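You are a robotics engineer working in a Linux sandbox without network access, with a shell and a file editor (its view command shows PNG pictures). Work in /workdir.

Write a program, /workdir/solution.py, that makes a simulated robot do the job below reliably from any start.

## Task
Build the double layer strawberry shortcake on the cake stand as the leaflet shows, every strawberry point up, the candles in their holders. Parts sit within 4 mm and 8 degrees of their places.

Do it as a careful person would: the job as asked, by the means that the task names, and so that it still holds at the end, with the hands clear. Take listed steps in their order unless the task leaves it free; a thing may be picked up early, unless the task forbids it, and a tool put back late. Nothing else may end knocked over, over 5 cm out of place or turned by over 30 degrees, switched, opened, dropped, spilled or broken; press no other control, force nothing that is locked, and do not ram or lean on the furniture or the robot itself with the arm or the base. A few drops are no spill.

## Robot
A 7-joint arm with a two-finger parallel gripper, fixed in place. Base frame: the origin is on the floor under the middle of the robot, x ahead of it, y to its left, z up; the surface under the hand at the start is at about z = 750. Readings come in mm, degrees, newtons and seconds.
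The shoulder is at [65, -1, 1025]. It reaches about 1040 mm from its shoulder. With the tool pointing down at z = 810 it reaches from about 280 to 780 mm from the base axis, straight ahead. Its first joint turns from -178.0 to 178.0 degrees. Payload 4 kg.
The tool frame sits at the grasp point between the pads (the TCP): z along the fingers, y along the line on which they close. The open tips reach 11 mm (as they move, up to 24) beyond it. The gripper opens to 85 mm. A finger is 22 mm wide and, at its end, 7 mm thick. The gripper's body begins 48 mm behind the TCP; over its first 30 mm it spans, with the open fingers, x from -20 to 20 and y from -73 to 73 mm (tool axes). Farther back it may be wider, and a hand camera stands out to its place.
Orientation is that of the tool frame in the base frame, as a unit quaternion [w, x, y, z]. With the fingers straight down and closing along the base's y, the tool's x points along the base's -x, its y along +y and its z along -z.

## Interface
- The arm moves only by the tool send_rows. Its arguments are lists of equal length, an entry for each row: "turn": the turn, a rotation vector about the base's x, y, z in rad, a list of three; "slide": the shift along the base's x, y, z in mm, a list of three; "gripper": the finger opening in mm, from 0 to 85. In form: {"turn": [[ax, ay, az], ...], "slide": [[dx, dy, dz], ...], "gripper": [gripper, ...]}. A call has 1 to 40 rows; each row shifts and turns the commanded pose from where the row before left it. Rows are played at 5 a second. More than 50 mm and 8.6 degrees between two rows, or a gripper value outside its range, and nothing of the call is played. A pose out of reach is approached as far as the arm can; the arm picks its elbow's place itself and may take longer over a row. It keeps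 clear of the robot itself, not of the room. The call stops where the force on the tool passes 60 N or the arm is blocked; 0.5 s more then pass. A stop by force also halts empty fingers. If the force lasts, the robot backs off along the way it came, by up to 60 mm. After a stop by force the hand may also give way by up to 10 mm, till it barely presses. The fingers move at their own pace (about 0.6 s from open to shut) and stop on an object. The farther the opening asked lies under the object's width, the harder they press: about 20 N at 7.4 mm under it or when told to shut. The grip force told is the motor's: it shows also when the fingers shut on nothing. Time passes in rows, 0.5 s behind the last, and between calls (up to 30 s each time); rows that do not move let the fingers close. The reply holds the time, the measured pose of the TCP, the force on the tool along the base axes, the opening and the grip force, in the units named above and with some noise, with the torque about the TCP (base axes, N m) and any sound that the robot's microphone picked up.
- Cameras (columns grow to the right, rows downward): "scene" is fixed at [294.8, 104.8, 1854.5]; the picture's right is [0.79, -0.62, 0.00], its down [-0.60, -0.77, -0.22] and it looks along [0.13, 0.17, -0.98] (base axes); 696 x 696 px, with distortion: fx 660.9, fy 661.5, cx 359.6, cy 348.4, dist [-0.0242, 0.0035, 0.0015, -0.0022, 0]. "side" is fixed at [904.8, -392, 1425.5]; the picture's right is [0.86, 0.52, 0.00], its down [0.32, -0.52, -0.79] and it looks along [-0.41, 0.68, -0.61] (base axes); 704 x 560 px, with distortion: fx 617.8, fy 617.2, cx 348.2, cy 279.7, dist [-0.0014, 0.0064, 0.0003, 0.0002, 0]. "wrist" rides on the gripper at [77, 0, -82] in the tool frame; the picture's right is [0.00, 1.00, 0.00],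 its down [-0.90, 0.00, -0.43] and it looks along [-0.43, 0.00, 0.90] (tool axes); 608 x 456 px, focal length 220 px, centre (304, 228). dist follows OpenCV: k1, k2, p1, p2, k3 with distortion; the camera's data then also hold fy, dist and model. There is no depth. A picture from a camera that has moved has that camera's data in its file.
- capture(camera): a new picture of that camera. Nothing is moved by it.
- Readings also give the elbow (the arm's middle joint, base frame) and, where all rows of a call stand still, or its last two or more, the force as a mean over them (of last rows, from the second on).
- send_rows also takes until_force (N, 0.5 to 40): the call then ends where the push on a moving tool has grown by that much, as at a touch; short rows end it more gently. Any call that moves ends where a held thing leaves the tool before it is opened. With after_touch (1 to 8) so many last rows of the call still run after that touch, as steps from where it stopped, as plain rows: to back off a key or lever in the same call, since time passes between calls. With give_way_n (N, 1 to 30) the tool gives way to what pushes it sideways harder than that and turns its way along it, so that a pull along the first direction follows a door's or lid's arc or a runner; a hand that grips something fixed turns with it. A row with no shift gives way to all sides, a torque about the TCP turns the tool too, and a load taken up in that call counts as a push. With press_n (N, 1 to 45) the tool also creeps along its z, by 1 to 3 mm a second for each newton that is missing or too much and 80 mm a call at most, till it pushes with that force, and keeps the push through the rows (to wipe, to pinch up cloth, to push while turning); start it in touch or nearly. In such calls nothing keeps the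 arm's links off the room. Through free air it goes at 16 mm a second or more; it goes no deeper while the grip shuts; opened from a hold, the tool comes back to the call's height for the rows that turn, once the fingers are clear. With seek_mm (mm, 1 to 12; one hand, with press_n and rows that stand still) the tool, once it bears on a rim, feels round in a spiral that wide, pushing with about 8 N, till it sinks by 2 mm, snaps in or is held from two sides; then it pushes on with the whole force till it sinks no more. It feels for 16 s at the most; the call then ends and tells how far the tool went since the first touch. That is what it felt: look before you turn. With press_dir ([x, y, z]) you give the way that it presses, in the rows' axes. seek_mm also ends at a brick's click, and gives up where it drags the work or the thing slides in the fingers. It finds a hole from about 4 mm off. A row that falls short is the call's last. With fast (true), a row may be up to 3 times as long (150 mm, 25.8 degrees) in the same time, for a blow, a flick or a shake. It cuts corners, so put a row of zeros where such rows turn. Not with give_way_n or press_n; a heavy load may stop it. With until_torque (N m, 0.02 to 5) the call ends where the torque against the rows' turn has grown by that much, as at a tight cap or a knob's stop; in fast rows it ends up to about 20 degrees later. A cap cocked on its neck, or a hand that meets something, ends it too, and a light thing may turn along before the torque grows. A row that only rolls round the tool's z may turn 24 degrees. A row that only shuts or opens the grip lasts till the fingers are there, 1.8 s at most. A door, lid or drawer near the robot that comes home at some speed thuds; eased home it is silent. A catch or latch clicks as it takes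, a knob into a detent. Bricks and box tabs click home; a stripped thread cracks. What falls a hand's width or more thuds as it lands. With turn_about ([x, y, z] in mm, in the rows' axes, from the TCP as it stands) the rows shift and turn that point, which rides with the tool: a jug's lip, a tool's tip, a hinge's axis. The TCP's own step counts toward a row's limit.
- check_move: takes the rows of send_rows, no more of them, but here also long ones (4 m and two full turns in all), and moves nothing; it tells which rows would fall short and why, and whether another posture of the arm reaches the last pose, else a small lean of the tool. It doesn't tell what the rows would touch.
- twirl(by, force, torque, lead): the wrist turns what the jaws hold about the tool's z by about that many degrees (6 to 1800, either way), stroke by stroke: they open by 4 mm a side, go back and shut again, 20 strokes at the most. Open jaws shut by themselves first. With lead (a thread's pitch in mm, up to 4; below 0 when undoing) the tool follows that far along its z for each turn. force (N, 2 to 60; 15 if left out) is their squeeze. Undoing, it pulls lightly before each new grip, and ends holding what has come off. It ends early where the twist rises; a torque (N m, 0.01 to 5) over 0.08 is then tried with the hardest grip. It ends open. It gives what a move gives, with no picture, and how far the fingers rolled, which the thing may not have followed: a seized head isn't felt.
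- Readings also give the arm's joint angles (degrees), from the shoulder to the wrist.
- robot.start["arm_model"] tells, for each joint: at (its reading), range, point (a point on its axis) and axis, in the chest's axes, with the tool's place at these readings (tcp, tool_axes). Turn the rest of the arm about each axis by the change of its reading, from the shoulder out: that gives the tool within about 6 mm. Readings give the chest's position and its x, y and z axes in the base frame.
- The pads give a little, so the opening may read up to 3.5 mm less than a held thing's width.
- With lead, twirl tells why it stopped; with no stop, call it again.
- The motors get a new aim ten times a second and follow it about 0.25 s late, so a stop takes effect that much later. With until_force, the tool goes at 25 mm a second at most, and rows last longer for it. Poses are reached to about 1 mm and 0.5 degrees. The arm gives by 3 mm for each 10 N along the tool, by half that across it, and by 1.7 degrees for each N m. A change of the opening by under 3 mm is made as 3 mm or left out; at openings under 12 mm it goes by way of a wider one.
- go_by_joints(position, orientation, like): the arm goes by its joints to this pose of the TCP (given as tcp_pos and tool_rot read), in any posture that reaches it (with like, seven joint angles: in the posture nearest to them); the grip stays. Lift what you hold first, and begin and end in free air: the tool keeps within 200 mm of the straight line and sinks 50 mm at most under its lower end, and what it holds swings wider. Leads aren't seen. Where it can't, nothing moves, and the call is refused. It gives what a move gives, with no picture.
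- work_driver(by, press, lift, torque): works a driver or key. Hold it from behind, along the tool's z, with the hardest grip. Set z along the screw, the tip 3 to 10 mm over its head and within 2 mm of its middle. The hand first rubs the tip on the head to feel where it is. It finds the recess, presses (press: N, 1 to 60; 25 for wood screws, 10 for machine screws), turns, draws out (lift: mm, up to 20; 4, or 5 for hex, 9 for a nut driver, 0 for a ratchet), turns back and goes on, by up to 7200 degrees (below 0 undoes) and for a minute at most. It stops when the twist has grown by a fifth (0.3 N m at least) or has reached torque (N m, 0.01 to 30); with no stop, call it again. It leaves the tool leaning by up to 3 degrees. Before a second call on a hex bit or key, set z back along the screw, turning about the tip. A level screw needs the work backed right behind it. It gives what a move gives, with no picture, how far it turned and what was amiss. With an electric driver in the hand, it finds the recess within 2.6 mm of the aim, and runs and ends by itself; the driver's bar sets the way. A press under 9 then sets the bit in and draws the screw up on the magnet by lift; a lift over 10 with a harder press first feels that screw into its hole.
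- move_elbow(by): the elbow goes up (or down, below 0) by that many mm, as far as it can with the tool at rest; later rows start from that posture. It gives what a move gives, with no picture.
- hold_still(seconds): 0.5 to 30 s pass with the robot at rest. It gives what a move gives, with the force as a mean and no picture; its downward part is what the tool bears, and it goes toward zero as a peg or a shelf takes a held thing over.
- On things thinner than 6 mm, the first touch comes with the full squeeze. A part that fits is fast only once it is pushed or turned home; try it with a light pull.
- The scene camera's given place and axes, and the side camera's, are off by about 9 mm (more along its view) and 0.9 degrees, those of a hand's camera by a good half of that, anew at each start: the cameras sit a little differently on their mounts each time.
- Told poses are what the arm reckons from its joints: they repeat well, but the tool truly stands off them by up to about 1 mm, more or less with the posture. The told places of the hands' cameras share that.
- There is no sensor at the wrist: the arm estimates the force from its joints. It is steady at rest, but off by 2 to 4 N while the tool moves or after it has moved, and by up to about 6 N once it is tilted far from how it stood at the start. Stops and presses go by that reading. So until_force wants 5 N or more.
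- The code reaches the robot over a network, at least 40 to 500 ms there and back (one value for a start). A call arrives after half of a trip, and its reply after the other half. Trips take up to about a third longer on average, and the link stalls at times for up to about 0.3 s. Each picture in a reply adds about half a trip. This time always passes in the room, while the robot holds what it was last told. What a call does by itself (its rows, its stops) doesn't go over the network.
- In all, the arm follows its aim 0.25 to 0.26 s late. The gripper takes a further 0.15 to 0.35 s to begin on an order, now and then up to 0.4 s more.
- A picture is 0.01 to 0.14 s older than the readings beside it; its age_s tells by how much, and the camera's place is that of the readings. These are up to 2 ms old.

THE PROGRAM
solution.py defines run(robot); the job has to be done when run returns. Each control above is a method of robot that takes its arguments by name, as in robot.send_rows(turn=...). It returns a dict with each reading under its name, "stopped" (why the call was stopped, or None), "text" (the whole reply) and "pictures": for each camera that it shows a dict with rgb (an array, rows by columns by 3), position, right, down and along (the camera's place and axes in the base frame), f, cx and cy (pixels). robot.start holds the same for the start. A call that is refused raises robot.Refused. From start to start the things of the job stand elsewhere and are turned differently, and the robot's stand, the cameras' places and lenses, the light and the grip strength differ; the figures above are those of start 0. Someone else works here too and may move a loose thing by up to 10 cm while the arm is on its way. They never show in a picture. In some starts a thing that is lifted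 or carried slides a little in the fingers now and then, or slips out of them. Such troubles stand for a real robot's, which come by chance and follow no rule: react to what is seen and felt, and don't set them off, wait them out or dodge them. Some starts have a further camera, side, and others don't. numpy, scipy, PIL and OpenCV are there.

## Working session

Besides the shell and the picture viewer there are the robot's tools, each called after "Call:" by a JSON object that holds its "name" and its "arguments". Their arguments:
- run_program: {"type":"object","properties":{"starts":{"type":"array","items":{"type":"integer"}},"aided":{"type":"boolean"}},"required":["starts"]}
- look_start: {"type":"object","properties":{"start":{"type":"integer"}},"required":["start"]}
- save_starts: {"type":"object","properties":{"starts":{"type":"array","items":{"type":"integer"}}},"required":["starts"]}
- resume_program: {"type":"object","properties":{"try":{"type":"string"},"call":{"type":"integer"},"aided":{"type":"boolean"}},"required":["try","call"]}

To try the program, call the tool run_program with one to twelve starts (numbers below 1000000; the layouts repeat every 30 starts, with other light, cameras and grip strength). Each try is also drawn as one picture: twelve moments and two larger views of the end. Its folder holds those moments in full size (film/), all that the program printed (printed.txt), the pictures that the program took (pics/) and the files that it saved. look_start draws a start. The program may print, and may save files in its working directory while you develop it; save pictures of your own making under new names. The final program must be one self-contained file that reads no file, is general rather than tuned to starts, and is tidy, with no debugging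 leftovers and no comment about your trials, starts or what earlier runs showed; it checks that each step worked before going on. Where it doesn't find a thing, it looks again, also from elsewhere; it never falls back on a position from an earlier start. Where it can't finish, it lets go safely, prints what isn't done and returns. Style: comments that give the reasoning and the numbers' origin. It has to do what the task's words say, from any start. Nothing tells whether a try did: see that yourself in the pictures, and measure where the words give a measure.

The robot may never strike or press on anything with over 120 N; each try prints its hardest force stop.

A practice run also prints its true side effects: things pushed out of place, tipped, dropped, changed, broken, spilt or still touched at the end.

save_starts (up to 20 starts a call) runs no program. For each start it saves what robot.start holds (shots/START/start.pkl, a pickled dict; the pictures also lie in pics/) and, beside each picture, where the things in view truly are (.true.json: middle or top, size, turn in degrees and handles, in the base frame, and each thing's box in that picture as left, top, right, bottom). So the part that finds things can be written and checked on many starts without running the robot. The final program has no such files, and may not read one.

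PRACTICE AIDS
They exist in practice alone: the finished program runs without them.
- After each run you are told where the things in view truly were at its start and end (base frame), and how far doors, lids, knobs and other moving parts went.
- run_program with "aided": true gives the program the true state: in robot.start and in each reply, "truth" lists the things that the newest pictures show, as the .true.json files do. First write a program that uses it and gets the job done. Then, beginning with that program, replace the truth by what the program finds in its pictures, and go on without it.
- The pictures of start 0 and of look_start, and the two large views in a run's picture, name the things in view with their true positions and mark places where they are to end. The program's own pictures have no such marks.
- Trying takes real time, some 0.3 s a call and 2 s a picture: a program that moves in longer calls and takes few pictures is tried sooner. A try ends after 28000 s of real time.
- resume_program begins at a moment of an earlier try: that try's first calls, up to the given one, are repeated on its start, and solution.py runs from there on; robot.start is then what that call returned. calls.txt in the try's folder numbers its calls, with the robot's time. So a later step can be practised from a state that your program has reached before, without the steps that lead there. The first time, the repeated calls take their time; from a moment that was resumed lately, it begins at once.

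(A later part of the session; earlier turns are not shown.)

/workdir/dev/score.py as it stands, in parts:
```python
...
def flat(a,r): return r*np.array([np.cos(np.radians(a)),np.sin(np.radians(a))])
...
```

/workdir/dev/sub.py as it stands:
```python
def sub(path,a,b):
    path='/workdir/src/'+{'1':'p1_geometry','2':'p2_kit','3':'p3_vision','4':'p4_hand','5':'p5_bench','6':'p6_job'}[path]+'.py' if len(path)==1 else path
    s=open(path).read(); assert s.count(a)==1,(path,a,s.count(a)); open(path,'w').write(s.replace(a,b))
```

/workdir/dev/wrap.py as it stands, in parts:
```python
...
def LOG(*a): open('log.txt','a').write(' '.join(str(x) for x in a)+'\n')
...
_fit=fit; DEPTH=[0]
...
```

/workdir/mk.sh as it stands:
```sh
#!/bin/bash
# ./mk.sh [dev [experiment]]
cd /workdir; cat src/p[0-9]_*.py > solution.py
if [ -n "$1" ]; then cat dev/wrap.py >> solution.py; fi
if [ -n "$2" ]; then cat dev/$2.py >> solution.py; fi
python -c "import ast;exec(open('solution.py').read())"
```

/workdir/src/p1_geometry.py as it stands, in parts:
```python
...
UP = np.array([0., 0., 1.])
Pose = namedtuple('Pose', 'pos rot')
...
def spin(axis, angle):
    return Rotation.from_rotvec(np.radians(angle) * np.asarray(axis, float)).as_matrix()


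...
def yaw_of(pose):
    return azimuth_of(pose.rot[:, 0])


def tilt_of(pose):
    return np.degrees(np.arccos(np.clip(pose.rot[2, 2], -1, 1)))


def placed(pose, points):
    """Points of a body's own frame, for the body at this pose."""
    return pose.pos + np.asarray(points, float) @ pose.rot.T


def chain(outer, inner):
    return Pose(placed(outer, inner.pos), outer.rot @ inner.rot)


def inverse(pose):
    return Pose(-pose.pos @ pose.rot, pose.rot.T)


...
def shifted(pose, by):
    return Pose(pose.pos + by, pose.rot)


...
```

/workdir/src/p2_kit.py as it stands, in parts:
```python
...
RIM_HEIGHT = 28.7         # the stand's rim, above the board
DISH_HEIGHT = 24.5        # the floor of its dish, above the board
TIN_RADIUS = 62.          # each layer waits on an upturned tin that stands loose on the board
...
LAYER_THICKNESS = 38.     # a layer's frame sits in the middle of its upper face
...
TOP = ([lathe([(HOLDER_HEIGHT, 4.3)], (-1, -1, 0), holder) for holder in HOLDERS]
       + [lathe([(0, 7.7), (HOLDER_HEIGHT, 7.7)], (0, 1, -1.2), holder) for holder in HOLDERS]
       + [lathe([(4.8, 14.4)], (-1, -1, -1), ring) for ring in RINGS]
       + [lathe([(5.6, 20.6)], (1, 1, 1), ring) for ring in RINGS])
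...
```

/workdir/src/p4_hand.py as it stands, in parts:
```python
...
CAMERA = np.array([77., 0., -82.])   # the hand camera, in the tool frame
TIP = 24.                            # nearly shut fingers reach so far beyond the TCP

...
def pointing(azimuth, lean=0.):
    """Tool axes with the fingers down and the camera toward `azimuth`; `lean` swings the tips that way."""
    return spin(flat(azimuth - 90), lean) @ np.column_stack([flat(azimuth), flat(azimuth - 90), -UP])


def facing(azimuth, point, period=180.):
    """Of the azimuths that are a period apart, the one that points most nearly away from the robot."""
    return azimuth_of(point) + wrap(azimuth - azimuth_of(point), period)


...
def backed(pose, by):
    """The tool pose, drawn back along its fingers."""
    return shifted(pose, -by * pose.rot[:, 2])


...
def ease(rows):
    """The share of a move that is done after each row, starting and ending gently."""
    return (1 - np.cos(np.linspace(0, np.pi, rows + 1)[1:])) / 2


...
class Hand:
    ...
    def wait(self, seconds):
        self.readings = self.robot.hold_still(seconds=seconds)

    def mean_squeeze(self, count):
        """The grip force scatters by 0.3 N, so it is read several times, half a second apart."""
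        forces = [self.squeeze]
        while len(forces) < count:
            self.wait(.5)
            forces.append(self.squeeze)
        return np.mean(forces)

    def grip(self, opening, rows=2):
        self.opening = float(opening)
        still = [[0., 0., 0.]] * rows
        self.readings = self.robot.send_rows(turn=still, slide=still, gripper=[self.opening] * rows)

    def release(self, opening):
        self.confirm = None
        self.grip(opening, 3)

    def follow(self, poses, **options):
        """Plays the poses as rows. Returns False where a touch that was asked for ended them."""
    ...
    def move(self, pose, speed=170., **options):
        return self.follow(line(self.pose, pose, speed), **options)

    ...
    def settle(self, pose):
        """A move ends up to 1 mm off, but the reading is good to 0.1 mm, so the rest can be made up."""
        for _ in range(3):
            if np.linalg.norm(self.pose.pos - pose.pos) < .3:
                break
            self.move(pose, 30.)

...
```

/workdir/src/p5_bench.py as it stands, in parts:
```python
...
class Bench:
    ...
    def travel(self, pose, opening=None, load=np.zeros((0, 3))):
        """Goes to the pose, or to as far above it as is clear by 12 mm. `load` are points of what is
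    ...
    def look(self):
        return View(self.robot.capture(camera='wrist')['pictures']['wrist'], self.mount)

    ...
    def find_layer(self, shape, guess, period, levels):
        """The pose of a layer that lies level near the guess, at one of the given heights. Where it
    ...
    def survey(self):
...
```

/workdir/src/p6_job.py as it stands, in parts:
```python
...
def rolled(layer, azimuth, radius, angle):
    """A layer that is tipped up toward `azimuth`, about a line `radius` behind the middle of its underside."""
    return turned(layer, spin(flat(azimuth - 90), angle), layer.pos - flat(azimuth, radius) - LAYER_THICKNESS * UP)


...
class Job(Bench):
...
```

```bash
cd /workdir && for r in 003 004 010 013 014 015 016; do echo "== $r"; cut -c1-210 runs/${r}_start0/printed.txt | head -17; done; for k in 3 4 5 6 7 8 9 10 11 12 13 14 15 16; do echo "t$k: $(grep -cE . dev/t$k.py) $(grep -E '#' dev/t$k.py | head -2 | tr '\n' ' ' | cut -c1-150)"; done
```

```text
== 003
 t 2.5 pos [260.5, 459.6, 899.7] err [ 0.5 -0.4 -0.3] F [-0.5, 0.1, -0.3] T [-0.01, -0.14, 0.0] w 85.1 gf 0.0 q [59.2, 34.4, -11.4, 87.8, 7.6, 58.4, 152.5] []
 t 5.5 pos [260.2, 459.9, 859.3] err [ 0.2 -0.1 -0.7] F [-0.8, 0.8, -0.2] T [-0.23, -0.19, 0.05] w 85.1 gf 0.1 q [34.0, 52.7, -60.9, 89.4, 48.6, 67.6, 175.2] []
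 t 7.8 pos [260.3, 458.2, 859.5] err [ 0.3 -1.8 -0.5] F [-0.4, 0.7, 0.3] T [-0.05, -0.09, 0.01] w 85.1 gf 0.1 q [34.8, 91.5, -117.2, 89.5, 91.7, 117.3, 175.3] []
 t 10.4 pos [260.6, 458.5, 900.9] err [ 0.6 -1.5  0.9] F [-1.0, 0.6, -2.8] T [0.15, -0.15, -0.07] w 85.1 gf 0.2 q [18.4, 90.9, -119.0, 95.1, 79.1, 95.6, 147.5] []
 t 13.3 pos [260.3, 458.8, 900.8] err [ 0.3 -1.2  0.8] F [-1.4, -0.4, 1.3] T [0.03, -0.24, 0.06] w 85.1 gf 0.1 q [48.7, 64.1, -73.9, 74.1, 67.9, 106.9, 147.1] []
 t 17.0 pos [260.5, 458.9, 900.7] err [ 0.5 -1.1  0.7] F [0.0, -0.2, -0.1] T [0.08, -0.07, 0.01] w 85.1 gf 0.1 q [42.4, 61.1, -60.6, 61.7, 39.5, 98.2, 95.8] []
 t 19.7 pos [260.1, 458.5, 900.6] err [ 0.1 -1.5  0.6] F [-0.1, 0.4, -1.0] T [0.09, -0.19, -0.08] w 85.1 gf 0.0 q [27.8, 39.0, -61.6, 108.6, 61.1, 46.1, 68.5] []
 t 22.4 pos [500.3, 318.3, 980.3] err [ 0.3 -1.7  0.3] F [-2.7, 1.9, -1.7] T [0.04, -0.44, -0.22] w 85.1 gf 0.0 q [-13.8, 37.2, -72.0, 104.2, 56.9, 42.0, 92.5] []
L2 t 25.3 pos [690.3, 610.6, 981.0] err [ 0.6 -1.8  0.1] F [-1.3, 0.7, 0.5] T [0.01, -0.13, -0.08] w 85.1 gf 0.1 q [24.9, 59.7, -44.0, 64.6, 98.3, 21.8, 60.8] []
L3 t 27.4 pos [761.0, 540.4, 981.1] err [ 0.6 -1.3  0.2] F [-1.1, 1.3, 1.3] T [-0.04, -0.06, -0.17] w 85.1 gf 0.0 q [15.3, 62.3, -48.4, 61.4, 85.3, 18.0, 82.0] []
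L4 t 29.4 pos [831.9, 469.2, 980.5] err [ 0.8 -1.8 -0.4] F [-1.1, 0.8, 1.2] T [-0.03, 0.07, -0.14] w 85.1 gf 0.0 q [6.0, 70.0, -62.6, 52.9, 72.3, 23.0, 111.8] []
L8 t 32.2 pos [787.3, 425.4, 872.6] err [ 0.4 -1.4 -0.1] F [-1.7, 1.5, 1.0] T [0.05, -0.07, -0.11] w 85.1 gf 0.0 q [20.1, 59.0, -6.8, 74.6, 57.5, -18.3, 89.0] []
L7 t 34.2 pos [716.8, 496.2, 872.6] err [ 0.6 -1.3 -0.1] F [-0.5, 0.2, 0.9] T [0.08, -0.05, -0.03] w 85.1 gf 0.0 q [36.1, 55.8, 5.2, 82.1, 35.4, -21.7, 97.7] []
L6 t 36.3 pos [645.4, 566.9, 873.2] err [-0.1 -1.3  0.5] F [-0.3, 1.2, 0.2] T [0.16, -0.13, -0.08] w 85.1 gf 0.2 q [51.8, 55.2, 14.5, 85.3, 20.1, -21.5, 100.5] []
L5 t 38.4 pos [574.9, 637.8, 873.0] err [ 0.1 -1.1  0.3] F [-1.3, 0.2, 0.7] T [0.26, -0.05, 0.09] w 85.1 gf 0.0 q [66.8, 56.9, 23.1, 83.9, 7.8, -17.6, 100.6] []
 t 41.3 pos [500.5, 319.2, 979.6] err [ 0.5 -0.8 -0.4] F [-0.3, 1.3, 0.7] T [-0.11, -0.03, -0.08] w 85.1 gf 0.0 q [6.3, 22.1, -34.5, 105.0, 16.3, 27.2, 126.0] []
 t 43.2 pos [470.5, 289.4, 879.9] err [ 0.5 -0.6 -0.1] F [-0.7, -0.4, 0.2] T [0.09, -0.17, 0.1] w 85.1 gf 0.0 q [18.1, 38.9, -28.2, 88.3, 20.5, 58.2, 122.2] []
== 004
home t 7.6 [298.1, 349.5, 950.1] err [0.1 0.5 0.1] F [-1.3, 0.6, -0.1] g 85.0 w 85.1 gf 0.1 [20.5, 30.8, -53.1, 97.6, 26.9, 65.5, -36.1] []
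at t 11.1 [297.9, 348.7, 793.4] err [-0.1 -0.3  0.4] F [-0.3, -0.8, 0.3] g 45.0 w 45.2 gf 0.0  ['mean force: [-0.14, -0.58, 0.05]']
 grip t 12.8 [298.0, 348.7, 793.5] err [ 0.  -0.3  0.5] F [-0.2, -0.5, 0.3] g 34.0 w 34.0 gf 0.1  ['mean force: [-0.24, -0.71, 0.29]']
 grip t 14.1 [298.0, 348.7, 793.5] err [ 0.  -0.3  0.5] F [-0.3, -0.7, 0.4] g 31.0 w 31.2 gf 0.0  ['mean force: [-0.27, -0.7, 0.28]']
 grip t 15.4 [298.0, 348.7, 793.5] err [ 0.  -0.3  0.5] F [-0.4, -0.8, 0.3] g 28.0 w 28.3 gf 0.3  ['mean force: [-0.24, -0.77, 0.32]']
 grip t 17.0 [297.9, 348.7, 793.6] err [-0.1 -0.3  0.6] F [-0.4, -0.8, 0.6] g 25.0 w 27.2 gf 4.2  ['mean force: [-0.24, -0.74, 0.46]']
lift t 18.9 [298.1, 349.8, 829.7] err [ 0.1  0.8 -0.3] F [-0.7, -0.6, -1.4] g 25.0 w 27.2 gf 4.1  ['mean force: [-0.96, -0.41, -1.13]']
down t 21.2 [297.7, 348.3, 793.6] err [-0.3 -0.7  0.6] F [-0.8, 0.1, 0.4] g 25.0 w 27.2 gf 4.7  ['mean force: [-0.98, -0.01, 0.66]']
at t 27.5 [244.3, 396.7, 793.1] err [ 0.3 -0.3  0.1] F [0.0, 0.6, 0.5] g 45.0 w 45.6 gf 0.1  ['mean force: [-0.13, 0.09, 0.37]']
 grip t 29.0 [244.3, 396.8, 793.2] err [ 0.3 -0.2  0.2] F [0.0, 0.5, 0.2] g 34.0 w 34.4 gf 0.1  ['mean force: [-0.01, 0.55, 0.39]']
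 grip t 30.5 [244.3, 396.8, 793.3] err [ 0.3 -0.2  0.3] F [-0.1, 0.7, 0.6] g 26.0 w 27.6 gf 2.9  ['mean force: [-0.01, 0.54, 0.51]']
 grip t 32.3 [244.3, 396.8, 793.3] err [ 0.3 -0.2  0.3] F [0.1, 0.7, 0.4] g 23.0 w 26.8 gf 7.4  ['mean force: [0.02, 0.59, 0.57]']
lift t 34.2 [243.2, 397.5, 830.1] err [-0.8  0.5  0.1] F [-0.1, -0.4, -0.4] g 23.0 w 26.8 gf 7.0  ['mean force: [-0.08, -0.24, -0.47]']
down t 36.5 [244.1, 396.6, 793.1] err [ 0.1 -0.4  0.1] F [1.9, 1.0, 1.6] g 23.0 w 26.8 gf 7.9  ['mean force: [1.86, 0.89, 1.48]']
at t 42.8 [197.3, 450.5, 792.9] err [ 0.3 -0.5 -0.1] F [-0.5, 2.2, -0.3] g 45.0 w 44.8 gf 0.0  ['mean force: [-0.72, 1.98, -0.42]']
 grip t 44.5 [197.4, 450.6, 793.2] err [ 0.4 -0.4  0.2] F [-1.1, 2.0, -0.1] g 34.0 w 34.0 gf 0.1  ['mean force: [-0.89, 2.01, -0.09]']
 grip t 46.2 [197.4, 450.6, 793.2] err [ 0.4 -0.4  0.2] F [-0.5, 2.0, -0.3] g 24.0 w 26.8 gf 4.5  ['mean force: [-0.78, 2.03, -0.15]']
== 010
at [758.2, 169.4, 850.9] F [-0.1, 1.0, 0.4] g 85.0 w 85.1 gf 0.1 [10.0, 61.7, -2.2, 40.9, -5.0, 69.8, 45.5] []
60 [(61.6, 2.2), (61.6, 2.6), (61.6, 2.6), (61.6, 2.1), (61.2, 1.6), (61.2, 1.8)]
59 [(60.8, 4.4), (60.0, 2.2), (60.0, 2.4), (59.7, 1.7), (60.0, 2.4), (59.7, 2.0)]
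58 [(60.0, 5.3), (58.7, 2.8), (58.7, 2.9), (58.7, 2.5), (58.3, 2.6), (58.7, 2.3)]
57 [(59.7, 5.8), (57.6, 2.5), (57.6, 3.0), (57.6, 3.1), (57.6, 2.3), (57.6, 2.9)]
56 [(59.3, 7.7), (58.0, 3.8), (57.6, 2.4), (57.2, 1.7), (57.2, 2.3), (57.6, 1.9)]
54 [(55.7, 4.2), (54.7, 3.2), (54.7, 2.9), (54.7, 3.0), (55.3, 3.0), (54.7, 2.8)]
52 [(54.0, 5.5), (53.6, 3.9), (53.6, 3.7), (53.6, 3.8), (53.6, 3.8), (53.6, 3.6)]
[([766.0, 181.0, 816.0], -35.0, 0)]
== 013
at [776.6, 180.1, 852.4] F [-1.2, 1.1, 0.5] g 72.0 w 72.0 gf 0.0 [20.8, 59.2, 12.8, 47.8, -6.7, 59.4, -17.9] []
[776.78575216 180.14385762 851.66734335]
64 [(64.0, 0.0), (64.0, 0.0), (64.0, 0.0), (64.0, 0.1)] [776.6 180.1 852.5] [([767.0, 181.0, 816.0], -35.0, 0)]
61 [(61.9, 1.5), (61.9, 2.1), (61.9, 1.8), (61.9, 1.9)] [776.6 180.  852.7] [([767.0, 181.0, 816.0], -35.0, 0)]
58 [(60.0, 5.8), (58.7, 2.2), (59.3, 2.4), (58.7, 2.2)] [776.6 180.4 852.6] [([767.0, 182.0, 816.0], -35.0, 0)]
55 [(57.6, 5.9), (56.4, 2.8), (56.0, 1.7), (56.0, 1.9)] [776.6 180.  852.7] [([767.0, 181.0, 816.0], -35.0, 0)]
52 [(54.3, 6.4), (53.2, 3.9), (53.2, 4.2), (53.2, 3.9)] [776.5 180.1 853.1] [([767.0, 182.0, 816.0], -35.0, 0)]
49 [(52.4, 7.8), (51.1, 5.7), (51.1, 5.2), (51.1, 5.6)] [776.4 180.1 853.1] [([767.0, 182.0, 816.0], -35.0, 0)]
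lift [([768.0, 181.0, 819.0], -34.0, 3)] [777.2, 179.9, 857.1] F [-2.5, 0.6, -4.6] g 49.0 w 50.7 gf 5.5  []
lift [([770.0, 181.0, 828.0], -33.0, 10)] [777.0, 180.5, 869.9] F [-0.9, -0.1, -3.7] g 49.0 w 50.7 gf 5.2  []
lift [([772.0, 179.0, 836.0], -30.0, 15)] [776.4, 179.8, 880.6] F [0.1, 0.8, -4.5] g 49.0 w 51.1 gf 5.7  []
STOP stopped in row 2: the held thing left the tool; the commanded pose is now the measured one
lift [([778.0, 179.0, 816.0], -26.0, 0)] [776.5, 180.5, 884.9] F [-0.9, 0.3, -0.3] g 49.0 w 48.1 gf 0.2  ['stopped in row 2: the held thing left the tool; the commanded pose is now the measured one']
still [([778.0, 179.0, 816.0], -26.0, 0)] [776.4, 180.1, 884.6] F [-0.8, 0.5, -0.6] g 49.0 w 48.1 gf 0.0  []
still [([778.0, 179.0, 816.0], -26.0, 0)] [776.4, 180.1, 884.6] F [-0.8, 0.4, -0.5] g 49.0 w 48.1 gf 0.1  []
still [([778.0, 179.0, 816.0], -26.0, 0)] [776.4, 180.1, 884.6] F [-0.8, 0.3, -0.6] g 49.0 w 48.1 gf 0.1  []
down [([779.0, 179.0, 813.0], -26.0, 1)] [777.8, 180.7, 857.1] F [-1.7, -0.3, 6.4] g 49.0 w 48.5 gf 0.3  []
== 014
at [777.8, 180.5, 850.8] F [-0.9, 0.9, 0.4] g 72.0 w 72.0 gf 0.0 [19.7, 62.1, 12.4, 40.8, -7.3, 66.2, -17.7] []
[777.75976531 180.05864251 851.04240149]
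63 [(63.3, 0.5), (63.3, 0.8), (63.3, 0.6)] [777.9 180.4 851.1]
60 [(61.6, 2.6), (61.6, 2.1), (61.6, 2.0)] [777.5 180.1 851. ]
57 [(59.7, 6.0), (57.6, 2.6), (57.6, 2.8)] [777.6 180.6 851.3]
54 [(56.4, 5.3), (55.3, 3.6), (55.3, 3.0)] [777.6 180.5 851.5]
51 [(54.0, 6.7), (52.8, 4.6), (52.4, 5.0)] [777.5 180.6 851.5]
48 [(51.7, 8.1), (50.7, 6.7), (50.7, 6.9)] [777.5 180.6 851.6]
rolled [([752.0, 182.0, 835.0], -35.0, 20)] [749.6, 182.5, 873.6] F [-1.8, 1.2, -2.4] g 48.0 w 50.7 gf 6.9  []
lift [([754.0, 180.0, 848.0], -30.0, 25)] [750.1, 182.0, 892.8] F [-0.9, 0.7, -3.9] g 48.0 w 51.1 gf 6.5  []
lift [([753.0, 181.0, 925.0], -30.0, 25)] [748.7, 182.9, 970.4] F [-1.7, 0.6, -3.2] g 48.0 w 50.0 gf 5.1  []
over [([543.0, 358.0, 925.0], -31.0, 30)] [530.8, 362.9, 968.2] F [1.7, -1.0, 1.6] g 48.0 w 50.4 gf 7.5  []
still [([543.0, 358.0, 925.0], -31.0, 31)] [530.0, 363.2, 968.1] F [2.1, 0.4, -0.2] g 48.0 w 50.0 gf 5.5  []
still [([543.0, 358.0, 925.0], -31.0, 31)] [530.0, 363.0, 967.9] F [1.9, 0.1, -0.4] g 48.0 w 50.0 gf 5.3  []
STOP stopped in row 4: the held thing left the tool; the commanded pose is now the measured one
touch [([571.0, 352.0, 881.0], -28.0, 0)] [527.6, 363.5, 952.2] F [-1.4, 0.1, 2.3] g 48.0 w 47.1 gf 0.2  ['stopped in row 4: the held thing left the tool; the commanded pose is now the measured one']
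down [([546.0, 360.0, 820.0], -41.0, 0), ([572.0, 352.0, 880.0], -28.0, 0)] [557.4, 356.7, 918.6] F [-1.4, 0.7, -0.4] g 48.0 w 47.1 gf 0.0  []
== 015
at [777.1, 180.5, 851.4] F [-1.1, 1.0, 0.5] g 72.0 w 72.0 gf 0.0 [19.5, 61.6, 12.2, 41.8, -7.4, 65.5, -17.1] []
[777.75976531 180.05864251 851.04240149]
62.5 [(63.3, 0.5), (63.3, 0.4), (63.3, 0.3)] [777.2 180.4 851.6]
59.5 [(60.8, 3.8), (60.4, 3.2), (60.0, 2.1)] [777.  180.8 851.5]
56.5 [(58.7, 4.6), (57.6, 2.8), (57.6, 2.2)] [776.8 181.2 851.5]
53.5 [(55.7, 5.3), (55.3, 3.1), (54.7, 2.2)] [776.9 180.8 851.6]
50.5 [(52.4, 4.3), (52.4, 4.6), (52.4, 3.8)] [776.8 180.8 851.8]
47.5 [(51.1, 9.2), (50.4, 7.8), (50.4, 7.3)] [776.8 180.8 851.8]
(([767.0, 182.0, 816.0], -35.0, 0), [-17.4, -0.3, 32.8])
rolled (([749.0, 182.0, 838.0], -36.0, 24), [-18.5, 0.3, 33.7]) [742.5, 182.8, 875.9] F [-2.2, -0.6, -3.1] g 47.5 w 50.0 gf 7.0  []
lift (([749.0, 183.0, 856.0], -36.0, 25), [-18.2, -0.6, 33.3]) [742.0, 183.1, 893.3] F [-2.3, 0.6, -3.0] g 47.5 w 50.0 gf 6.1  []
lift (([749.0, 183.0, 951.0], -36.0, 26), [-17.6, -0.1, 33.6]) [741.5, 183.6, 988.2] F [-2.8, 0.2, -3.5] g 47.5 w 50.0 gf 6.7  []
over (([525.0, 361.0, 943.0], -36.0, 24), [-22.8, 2.1, 37.0]) [520.0, 364.0, 986.1] F [-1.5, 0.0, -3.1] g 47.5 w 49.6 gf 6.1  []
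still (([525.0, 361.0, 943.0], -36.0, 24), [-22.8, 2.0, 37.1]) [520.0, 363.9, 986.2] F [-1.5, 0.0, -3.0] g 47.5 w 49.6 gf 5.4  []
touch (([526.0, 361.0, 921.0], -36.0, 24), [-22.6, 1.8, 36.7]) [521.0, 363.7, 963.8] F [-0.7, 0.8, -2.0] g 47.5 w 49.6 gf 5.5  []
down [([547.0, 359.0, 821.0], -41.0, 0), ([543.0, 358.0, 883.0], -33.0, 0)] (([543.0, 358.0, 883.0], -33.0, 0), [-22.6, 1.5, 35.4]) [557.5, 356.7, 922.4] F [-0.6, 0.8, 4.7] g 47.5 w 50.4 gf 6.9  []
== 016
[(50.0, 6.2), (50.0, 6.2), (50.0, 6.3), (50.0, 6.4), (50.0, 6.2), (50.0, 5.6), (50.0, 6.4), (50.0, 7.2), (50.0, 6.0), (50.0, 6.5), (50.0, 6.0), (50.0, 5.9)]
still (([749.0, 183.0, 950.0], -36.0, 26), [-18.2, -0.2, 34.4]) [741.5, 183.5, 988.2] F [-2.7, 0.1, -3.5] g 47.5 w 50.0 gf 5.9 [37.9, 36.9, 26.9, 81.4, 0.5, 28.5, -26.0] []
yaw (([749.0, 182.0, 950.0], -42.0, 26), [-18.1, 0.1, 34.6]) [741.5, 183.4, 988.3] F [-1.2, 0.0, -2.1] g 47.5 w 50.0 gf 6.1 [42.0, 39.1, 32.1, 78.8, 0.7, 32.5, -33.7] []
1 (([712.0, 212.0, 950.0], -41.0, 26), [-18.4, 0.4, 34.3]) [704.9, 214.0, 988.2] F [-2.2, -0.2, -3.1] g 47.5 w 50.0 gf 6.5 [49.8, 37.4, 35.8, 83.5, 3.0, 31.9, -38.8] []
2 (([674.0, 241.0, 950.0], -41.0, 27), [-18.7, 0.4, 33.9]) [667.3, 242.9, 988.1] F [-0.5, -0.2, -2.1] g 47.5 w 49.6 gf 6.2 [57.6, 36.1, 39.3, 87.4, 4.9, 32.2, -44.2] []
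3 (([637.0, 272.0, 950.0], -41.0, 27), [-18.7, 0.7, 33.8]) [630.5, 274.2, 988.0] F [-0.7, 0.0, -2.0] g 47.5 w 49.6 gf 5.6 [65.4, 35.5, 42.6, 89.8, 6.6, 33.5, -49.8] []
4 (([600.0, 301.0, 950.0], -42.0, 26), [-18.8, 0.7, 34.0]) [593.8, 302.9, 988.3] F [-0.9, -0.1, -2.4] g 47.5 w 50.0 gf 6.4 [72.3, 35.2, 45.0, 91.0, 7.5, 36.1, -55.0] []
5 (([563.0, 332.0, 950.0], -41.0, 27), [-18.7, 0.3, 34.6]) [555.6, 333.7, 988.6] F [-0.1, -0.4, -2.1] g 47.5 w 49.6 gf 6.6 [81.2, 36.0, 49.4, 92.6, 7.6, 37.3, -59.5] []
6 (([526.0, 362.0, 950.0], -40.0, 26), [-19.0, 0.6, 34.1]) [519.8, 363.9, 988.5] F [-1.3, -0.6, -2.9] g 47.5 w 49.6 gf 5.9 [86.6, 36.7, 50.3, 91.5, 7.6, 41.3, -63.4] []
back (([748.0, 181.0, 945.0], -30.0, 25), [-22.2, 1.9, 37.9]) [741.5, 183.3, 988.4] F [-1.7, 0.0, -2.9] g 47.5 w 49.6 gf 6.7 [37.8, 36.8, 26.9, 81.6, 0.2, 28.3, -26.1] []
fwd (([525.0, 360.0, 945.0], -35.0, 25), [-22.8, 2.1, 37.2]) [519.6, 363.3, 988.2] F [-0.5, -0.2, -2.0] g 47.5 w 49.6 gf 5.6 [86.7, 36.6, 49.9, 91.9, 9.0, 41.0, -64.6] []
back (([747.0, 181.0, 945.0], -30.0, 25), [-22.7, 1.3, 36.9]) [741.7, 182.9, 988.0] F [-3.6, -0.1, -2.7] g 47.5 w 49.6 gf 4.8 [37.6, 37.1, 26.5, 80.9, 1.1, 29.3, -26.8] []
fwd (([525.0, 361.0, 945.0], -35.0, 25), [-22.6, 1.6, 37.0]) [519.6, 363.7, 988.0] F [-1.8, -0.4, -2.7] g 47.5 w 49.6 gf 5.5 [86.8, 36.5, 50.3, 92.1, 8.3, 40.6, -64.0] []
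t3: 16 
t4: 21 
t5: 14 
t6: 23 
t7: 19 
t8: 18 
t9: 18 
t10: 23 
t11: 16 
t12: 23 
t13: 27 
t14: 25 
t15: 14 
t16: 27     # candle 
```

```bash
cd /workdir && python - <<'E'
exec(open('dev/sub.py').read())
sub('2','DISH_HEIGHT = 24.5 ','DISH_HEIGHT = 24.2 ')
sub('4','TIP = 24.                            # nearly','TIP = 23.5                           # nearly')
E
cat > dev/e6.py <<'E'
def experiment(robot):
    try: exp2(robot)
    except Exception: LOG(traceback.format_exc())
def exp2(robot):
    job=Job(robot); hand=job.hand; job.survey()
    for rep,hang in enumerate((50,58,43)):
        job.top=job.find_layer(TOP,job.top,120,[job.tins[1][2]+LAYER_THICKNESS])
        azimuth=facing(yaw_of(job.top)+180,job.top.pos,120)-90; own=azimuth-yaw_of(job.top); rot=pointing(own+90,11)
        grasp=Pose(flat(own,26)+flat(own+90,2)+3.8*UP-TIP*rot[:,2],rot)
        job.travel(shifted(chain(job.top,grasp),25*UP),26.)
        job.top,_=_fit([job.look()],TOP,job.top,(0,1,5),(4,2)); start=job.top
        hand.move(chain(start,grasp),50.); hand.settle(chain(start,grasp))
        for less in (0,.3,.6):
            hand.grip(np.interp(job.strength,(20,28),(10.9,11.8))-less,1); hand.wait(1.)
            if hand.mean_squeeze(2)>4.8: break
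            hand.release(26); hand.wait(1.5)
        t0=hand.readings['time']
        def see(tag):
            job.look(); T=[t for t in PROXY.truth if 'top' in t['name']]; exp=chain(hand.pose,inverse(grasp))
            o=f"{(np.array(T[0]['centre'])-placed(exp,-12*UP))@exp.rot@spin(UP,own)} tilt {T[0]['tilt']} vs {tilt_of(exp):.0f} yaw {T[0]['yaw']} size {T[0].get('size')}" if T else ''
            LOG('HANG',rep,hang,tag,f"t{hand.readings['time']-t0:.1f} w{hand.width}/{hand.squeeze}",o)
        see('pinched')
        edge=TIN_RADIUS+(start.pos-job.tins[1])@flat(azimuth)
        path=[chain(shifted(rolled(start,azimuth,edge,hang*s),(min(1,4*s)+10*max(0,3*s-2)**2)*UP),grasp) for s in ease(30)]
        hand.confirm=hand.holds
        try:
            hand.follow(path[:12]); see('rolled'); hand.follow(path[12:]); see('rolled')
            for k in range(7):
                hand.move(shifted(path[-1],np.array([0,0,15.])+flat(azimuth-90,20*(k%2))),70.)
                if k%2==0: see('moved')
            hand.move(path[-1],40.); hand.follow(path[::-1]); see('down')
        except Dropped: LOG('HANG dropped',hand.readings['time']-t0)
        hand.release(26); hand.wait(1.5); see('open'); hand.move(backed(hand.pose,30),60.)
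    job.find_layer(TOP,job.top,120,[job.tins[1][2]+LAYER_THICKNESS])
E
./mk.sh dev e6
```

```text
(no output)
```

Call:
{"name": "run_program", "arguments": {"starts": [1,5,8,11], "aided": true}}

```text
start 1: the program ran to its end; ended at 230 s after 131 calls; force stops 0; side effects: none; picture: runs/057_start1/film.png
truly, at the start (base frame, mm): cake stand middle [544.0, 365.0, 777.0], turned -45.0 degrees; bottom sponge layer middle [361.0, 585.0, 825.0], turned -35.0 degrees; top sponge layer middle [763.0, 181.0, 816.0], turned -35.0 degrees; hulled strawberry middle [295.0, 349.0, 777.0], turned -45.0 degrees; hulled strawberry middle [316.0, 421.0, 777.0], turned 2.0 degrees; hulled strawberry middle [241.0, 397.0, 777.0], turned 49.0 degrees; hulled strawberry middle [265.0, 472.0, 777.0], turned 96.0 degrees; hulled strawberry middle [194.0, 452.0, 777.0], turned 143.0 degrees; hulled strawberry middle [210.0, 519.0, 777.0], turned -170.0 degrees; hulled strawberry middle [145.0, 505.0, 777.0], turned -123.0 degrees; hulled strawberry middle [526.0, 114.0, 777.0], turned -76.0 degrees; hulled strawberry middle [596.0, 133.0, 777.0], turned -29.0 degrees; hulled strawberry middle [581.0, 67.0, 777.0], turned 18.0 degrees; hulled strawberry middle [646.0, 81.0, 777.0], turned 65.0 degrees; hulled strawberry middle [630.0, 14.0, 777.0], turned 112.0 degrees; hulled strawberry middle [701.0, 34.0, 777.0], turned 159.0 degrees
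truly, at the end (base frame, mm): cake stand middle [544.0, 365.0, 777.0], turned -45.0 degrees; bottom sponge layer middle [361.0, 585.0, 825.0], turned -35.0 degrees; top sponge layer middle [710.0, 194.0, 816.0], turned -22.0 degrees; hulled strawberry middle [295.0, 349.0, 777.0], turned -45.0 degrees; hulled strawberry middle [316.0, 421.0, 777.0], turned 2.0 degrees; hulled strawberry middle [241.0, 397.0, 777.0], turned 49.0 degrees; hulled strawberry middle [265.0, 472.0, 777.0], turned 96.0 degrees; hulled strawberry middle [193.0, 452.0, 777.0], turned 143.0 degrees; hulled strawberry middle [210.0, 519.0, 777.0], turned -170.0 degrees; hulled strawberry middle [145.0, 505.0, 777.0], turned -123.0 degrees; hulled strawberry middle [526.0, 114.0, 777.0], turned -76.0 degrees; hulled strawberry middle [596.0, 133.0, 777.0], turned -29.0 degrees; hulled strawberry middle [581.0, 67.0, 777.0], turned 18.0 degrees; hulled strawberry middle [646.0, 81.0, 777.0], turned 65.0 degrees; hulled strawberry middle [630.0, 14.0, 777.0], turned 112.0 degrees; hulled strawberry middle [701.0, 34.0, 777.0], turned 159.0 degrees

start 5: the program ran to its end; ended at 244 s after 129 calls; force stops 0; side effects: none; picture: runs/057_start5/film.png
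truly, at the start (base frame, mm): cake stand middle [539.0, 379.0, 777.0], turned -45.0 degrees; bottom sponge layer middle [355.0, 598.0, 825.0], turned -35.0 degrees; top sponge layer middle [758.0, 195.0, 816.0], turned -35.0 degrees; hulled strawberry middle [289.0, 363.0, 777.0], turned -45.0 degrees; hulled strawberry middle [311.0, 435.0, 777.0], turned 2.0 degrees; hulled strawberry middle [236.0, 411.0, 777.0], turned 49.0 degrees; hulled strawberry middle [259.0, 485.0, 777.0], turned 96.0 degrees; hulled strawberry middle [188.0, 465.0, 777.0], turned 143.0 degrees; hulled strawberry middle [204.0, 532.0, 777.0], turned -170.0 degrees; hulled strawberry middle [139.0, 518.0, 777.0], turned -123.0 degrees; hulled strawberry middle [521.0, 128.0, 777.0], turned -76.0 degrees; hulled strawberry middle [591.0, 147.0, 777.0], turned -29.0 degrees; hulled strawberry middle [576.0, 81.0, 777.0], turned 18.0 degrees; hulled strawberry middle [641.0, 95.0, 777.0], turned 65.0 degrees; hulled strawberry middle [625.0, 28.0, 777.0], turned 112.0 degrees; hulled strawberry middle [696.0, 48.0, 777.0], turned 159.0 degrees
truly, at the end (base frame, mm): cake stand middle [539.0, 379.0, 777.0], turned -45.0 degrees; bottom sponge layer middle [355.0, 598.0, 825.0], turned -35.0 degrees; top sponge layer middle [760.0, 209.0, 816.0], turned -52.0 degrees; hulled strawberry middle [289.0, 363.0, 777.0], turned -45.0 degrees; hulled strawberry middle [311.0, 435.0, 777.0], turned 2.0 degrees; hulled strawberry middle [236.0, 411.0, 777.0], turned 49.0 degrees; hulled strawberry middle [259.0, 485.0, 777.0], turned 96.0 degrees; hulled strawberry middle [188.0, 465.0, 777.0], turned 143.0 degrees; hulled strawberry middle [204.0, 532.0, 777.0], turned -170.0 degrees; hulled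 strawberry middle [140.0, 518.0, 777.0], turned -123.0 degrees; hulled strawberry middle [521.0, 128.0, 777.0], turned -76.0 degrees; hulled strawberry middle [591.0, 147.0, 777.0], turned -29.0 degrees; hulled strawberry middle [576.0, 81.0, 777.0], turned 18.0 degrees; hulled strawberry middle [641.0, 95.0, 777.0], turned 65.0 degrees; hulled strawberry middle [625.0, 28.0, 777.0], turned 112.0 degrees; hulled strawberry middle [696.0, 48.0, 777.0], turned 159.0 degrees

start 8: the program ran to its end; ended at 229 s after 129 calls; force stops 0; side effects: none; picture: runs/057_start8/film.png
truly, at the start (base frame, mm): cake stand middle [535.0, 376.0, 777.0], turned -45.0 degrees; bottom sponge layer middle [351.0, 595.0, 825.0], turned -35.0 degrees; top sponge layer middle [755.0, 192.0, 816.0], turned -35.0 degrees; hulled strawberry middle [286.0, 359.0, 777.0], turned -45.0 degrees; hulled strawberry middle [307.0, 431.0, 777.0], turned 2.0 degrees; hulled strawberry middle [232.0, 407.0, 777.0], turned 49.0 degrees; hulled strawberry middle [255.0, 482.0, 777.0], turned 96.0 degrees; hulled strawberry middle [184.0, 461.0, 777.0], turned 143.0 degrees; hulled strawberry middle [200.0, 528.0, 777.0], turned -170.0 degrees; hulled strawberry middle [135.0, 514.0, 777.0], turned -123.0 degrees; hulled strawberry middle [518.0, 125.0, 777.0], turned -76.0 degrees; hulled strawberry middle [588.0, 144.0, 777.0], turned -29.0 degrees; hulled strawberry middle [573.0, 78.0, 777.0], turned 18.0 degrees; hulled strawberry middle [638.0, 92.0, 777.0], turned 65.0 degrees; hulled strawberry middle [622.0, 25.0, 777.0], turned 112.0 degrees; hulled strawberry middle [693.0, 46.0, 777.0], turned 159.0 degrees
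truly, at the end (base frame, mm): cake stand middle [535.0, 376.0, 777.0], turned -45.0 degrees; bottom sponge layer middle [351.0, 595.0, 825.0], turned -35.0 degrees; top sponge layer middle [734.0, 220.0, 816.0], turned -30.0 degrees; hulled strawberry middle [286.0, 359.0, 777.0], turned -45.0 degrees; hulled strawberry middle [307.0, 431.0, 777.0], turned 2.0 degrees; hulled strawberry middle [232.0, 407.0, 777.0], turned 49.0 degrees; hulled strawberry middle [255.0, 482.0, 777.0], turned 96.0 degrees; hulled strawberry middle [184.0, 461.0, 777.0], turned 143.0 degrees; hulled strawberry middle [200.0, 528.0, 777.0], turned -170.0 degrees; hulled strawberry middle [135.0, 514.0, 777.0], turned -123.0 degrees; hulled strawberry middle [518.0, 125.0, 777.0], turned -76.0 degrees; hulled strawberry middle [588.0, 144.0, 777.0], turned -29.0 degrees; hulled strawberry middle [573.0, 78.0, 777.0], turned 18.0 degrees; hulled strawberry middle [638.0, 92.0, 777.0], turned 65.0 degrees; hulled strawberry middle [622.0, 25.0, 777.0], turned 112.0 degrees; hulled strawberry middle [693.0, 46.0, 777.0], turned 159.0 degrees

start 11: the program ran to its end; ended at 135 s after 54 calls; force stops 0; side effects: cake upper broken; picture: runs/057_start11/film.png
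truly, at the start (base frame, mm): cake stand middle [547.0, 365.0, 777.0], turned -45.0 degrees; bottom sponge layer middle [363.0, 584.0, 825.0], turned -35.0 degrees; top sponge layer middle [767.0, 181.0, 816.0], turned -35.0 degrees; hulled strawberry middle [298.0, 349.0, 777.0], turned -45.0 degrees; hulled strawberry middle [319.0, 421.0, 777.0], turned 2.0 degrees; hulled strawberry middle [244.0, 397.0, 777.0], turned 49.0 degrees; hulled strawberry middle [268.0, 471.0, 777.0], turned 96.0 degrees; hulled strawberry middle [197.0, 451.0, 777.0], turned 143.0 degrees; hulled strawberry middle [212.0, 518.0, 777.0], turned -170.0 degrees; hulled strawberry middle [148.0, 504.0, 777.0], turned -123.0 degrees; hulled strawberry middle [530.0, 114.0, 777.0], turned -76.0 degrees; hulled strawberry middle [600.0, 133.0, 777.0], turned -29.0 degrees; hulled strawberry middle [585.0, 67.0, 777.0], turned 18.0 degrees; hulled strawberry middle [650.0, 81.0, 777.0], turned 65.0 degrees; hulled strawberry middle [633.0, 14.0, 777.0], turned 112.0 degrees; hulled strawberry middle [705.0, 34.0, 777.0], turned 159.0 degrees
truly, at the end (base frame, mm): cake stand middle [547.0, 365.0, 777.0], turned -45.0 degrees; bottom sponge layer middle [363.0, 584.0, 825.0], turned -35.0 degrees; top sponge layer middle [761.0, 187.0, 816.0], turned -39.0 degrees; hulled strawberry middle [298.0, 349.0, 777.0], turned -45.0 degrees; hulled strawberry middle [319.0, 421.0, 777.0], turned 2.0 degrees; hulled strawberry middle [244.0, 397.0, 777.0], turned 49.0 degrees; hulled strawberry middle [268.0, 471.0, 777.0], turned 96.0 degrees; hulled strawberry middle [197.0, 451.0, 777.0], turned 143.0 degrees; hulled strawberry middle [212.0, 518.0, 777.0], turned -170.0 degrees; hulled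 strawberry middle [148.0, 504.0, 777.0], turned -123.0 degrees; hulled strawberry middle [530.0, 114.0, 777.0], turned -76.0 degrees; hulled strawberry middle [600.0, 133.0, 777.0], turned -29.0 degrees; hulled strawberry middle [585.0, 67.0, 777.0], turned 18.0 degrees; hulled strawberry middle [650.0, 81.0, 777.0], turned 65.0 degrees; hulled strawberry middle [633.0, 14.0, 777.0], turned 112.0 degrees; hulled strawberry middle [705.0, 34.0, 777.0], turned 159.0 degrees
```

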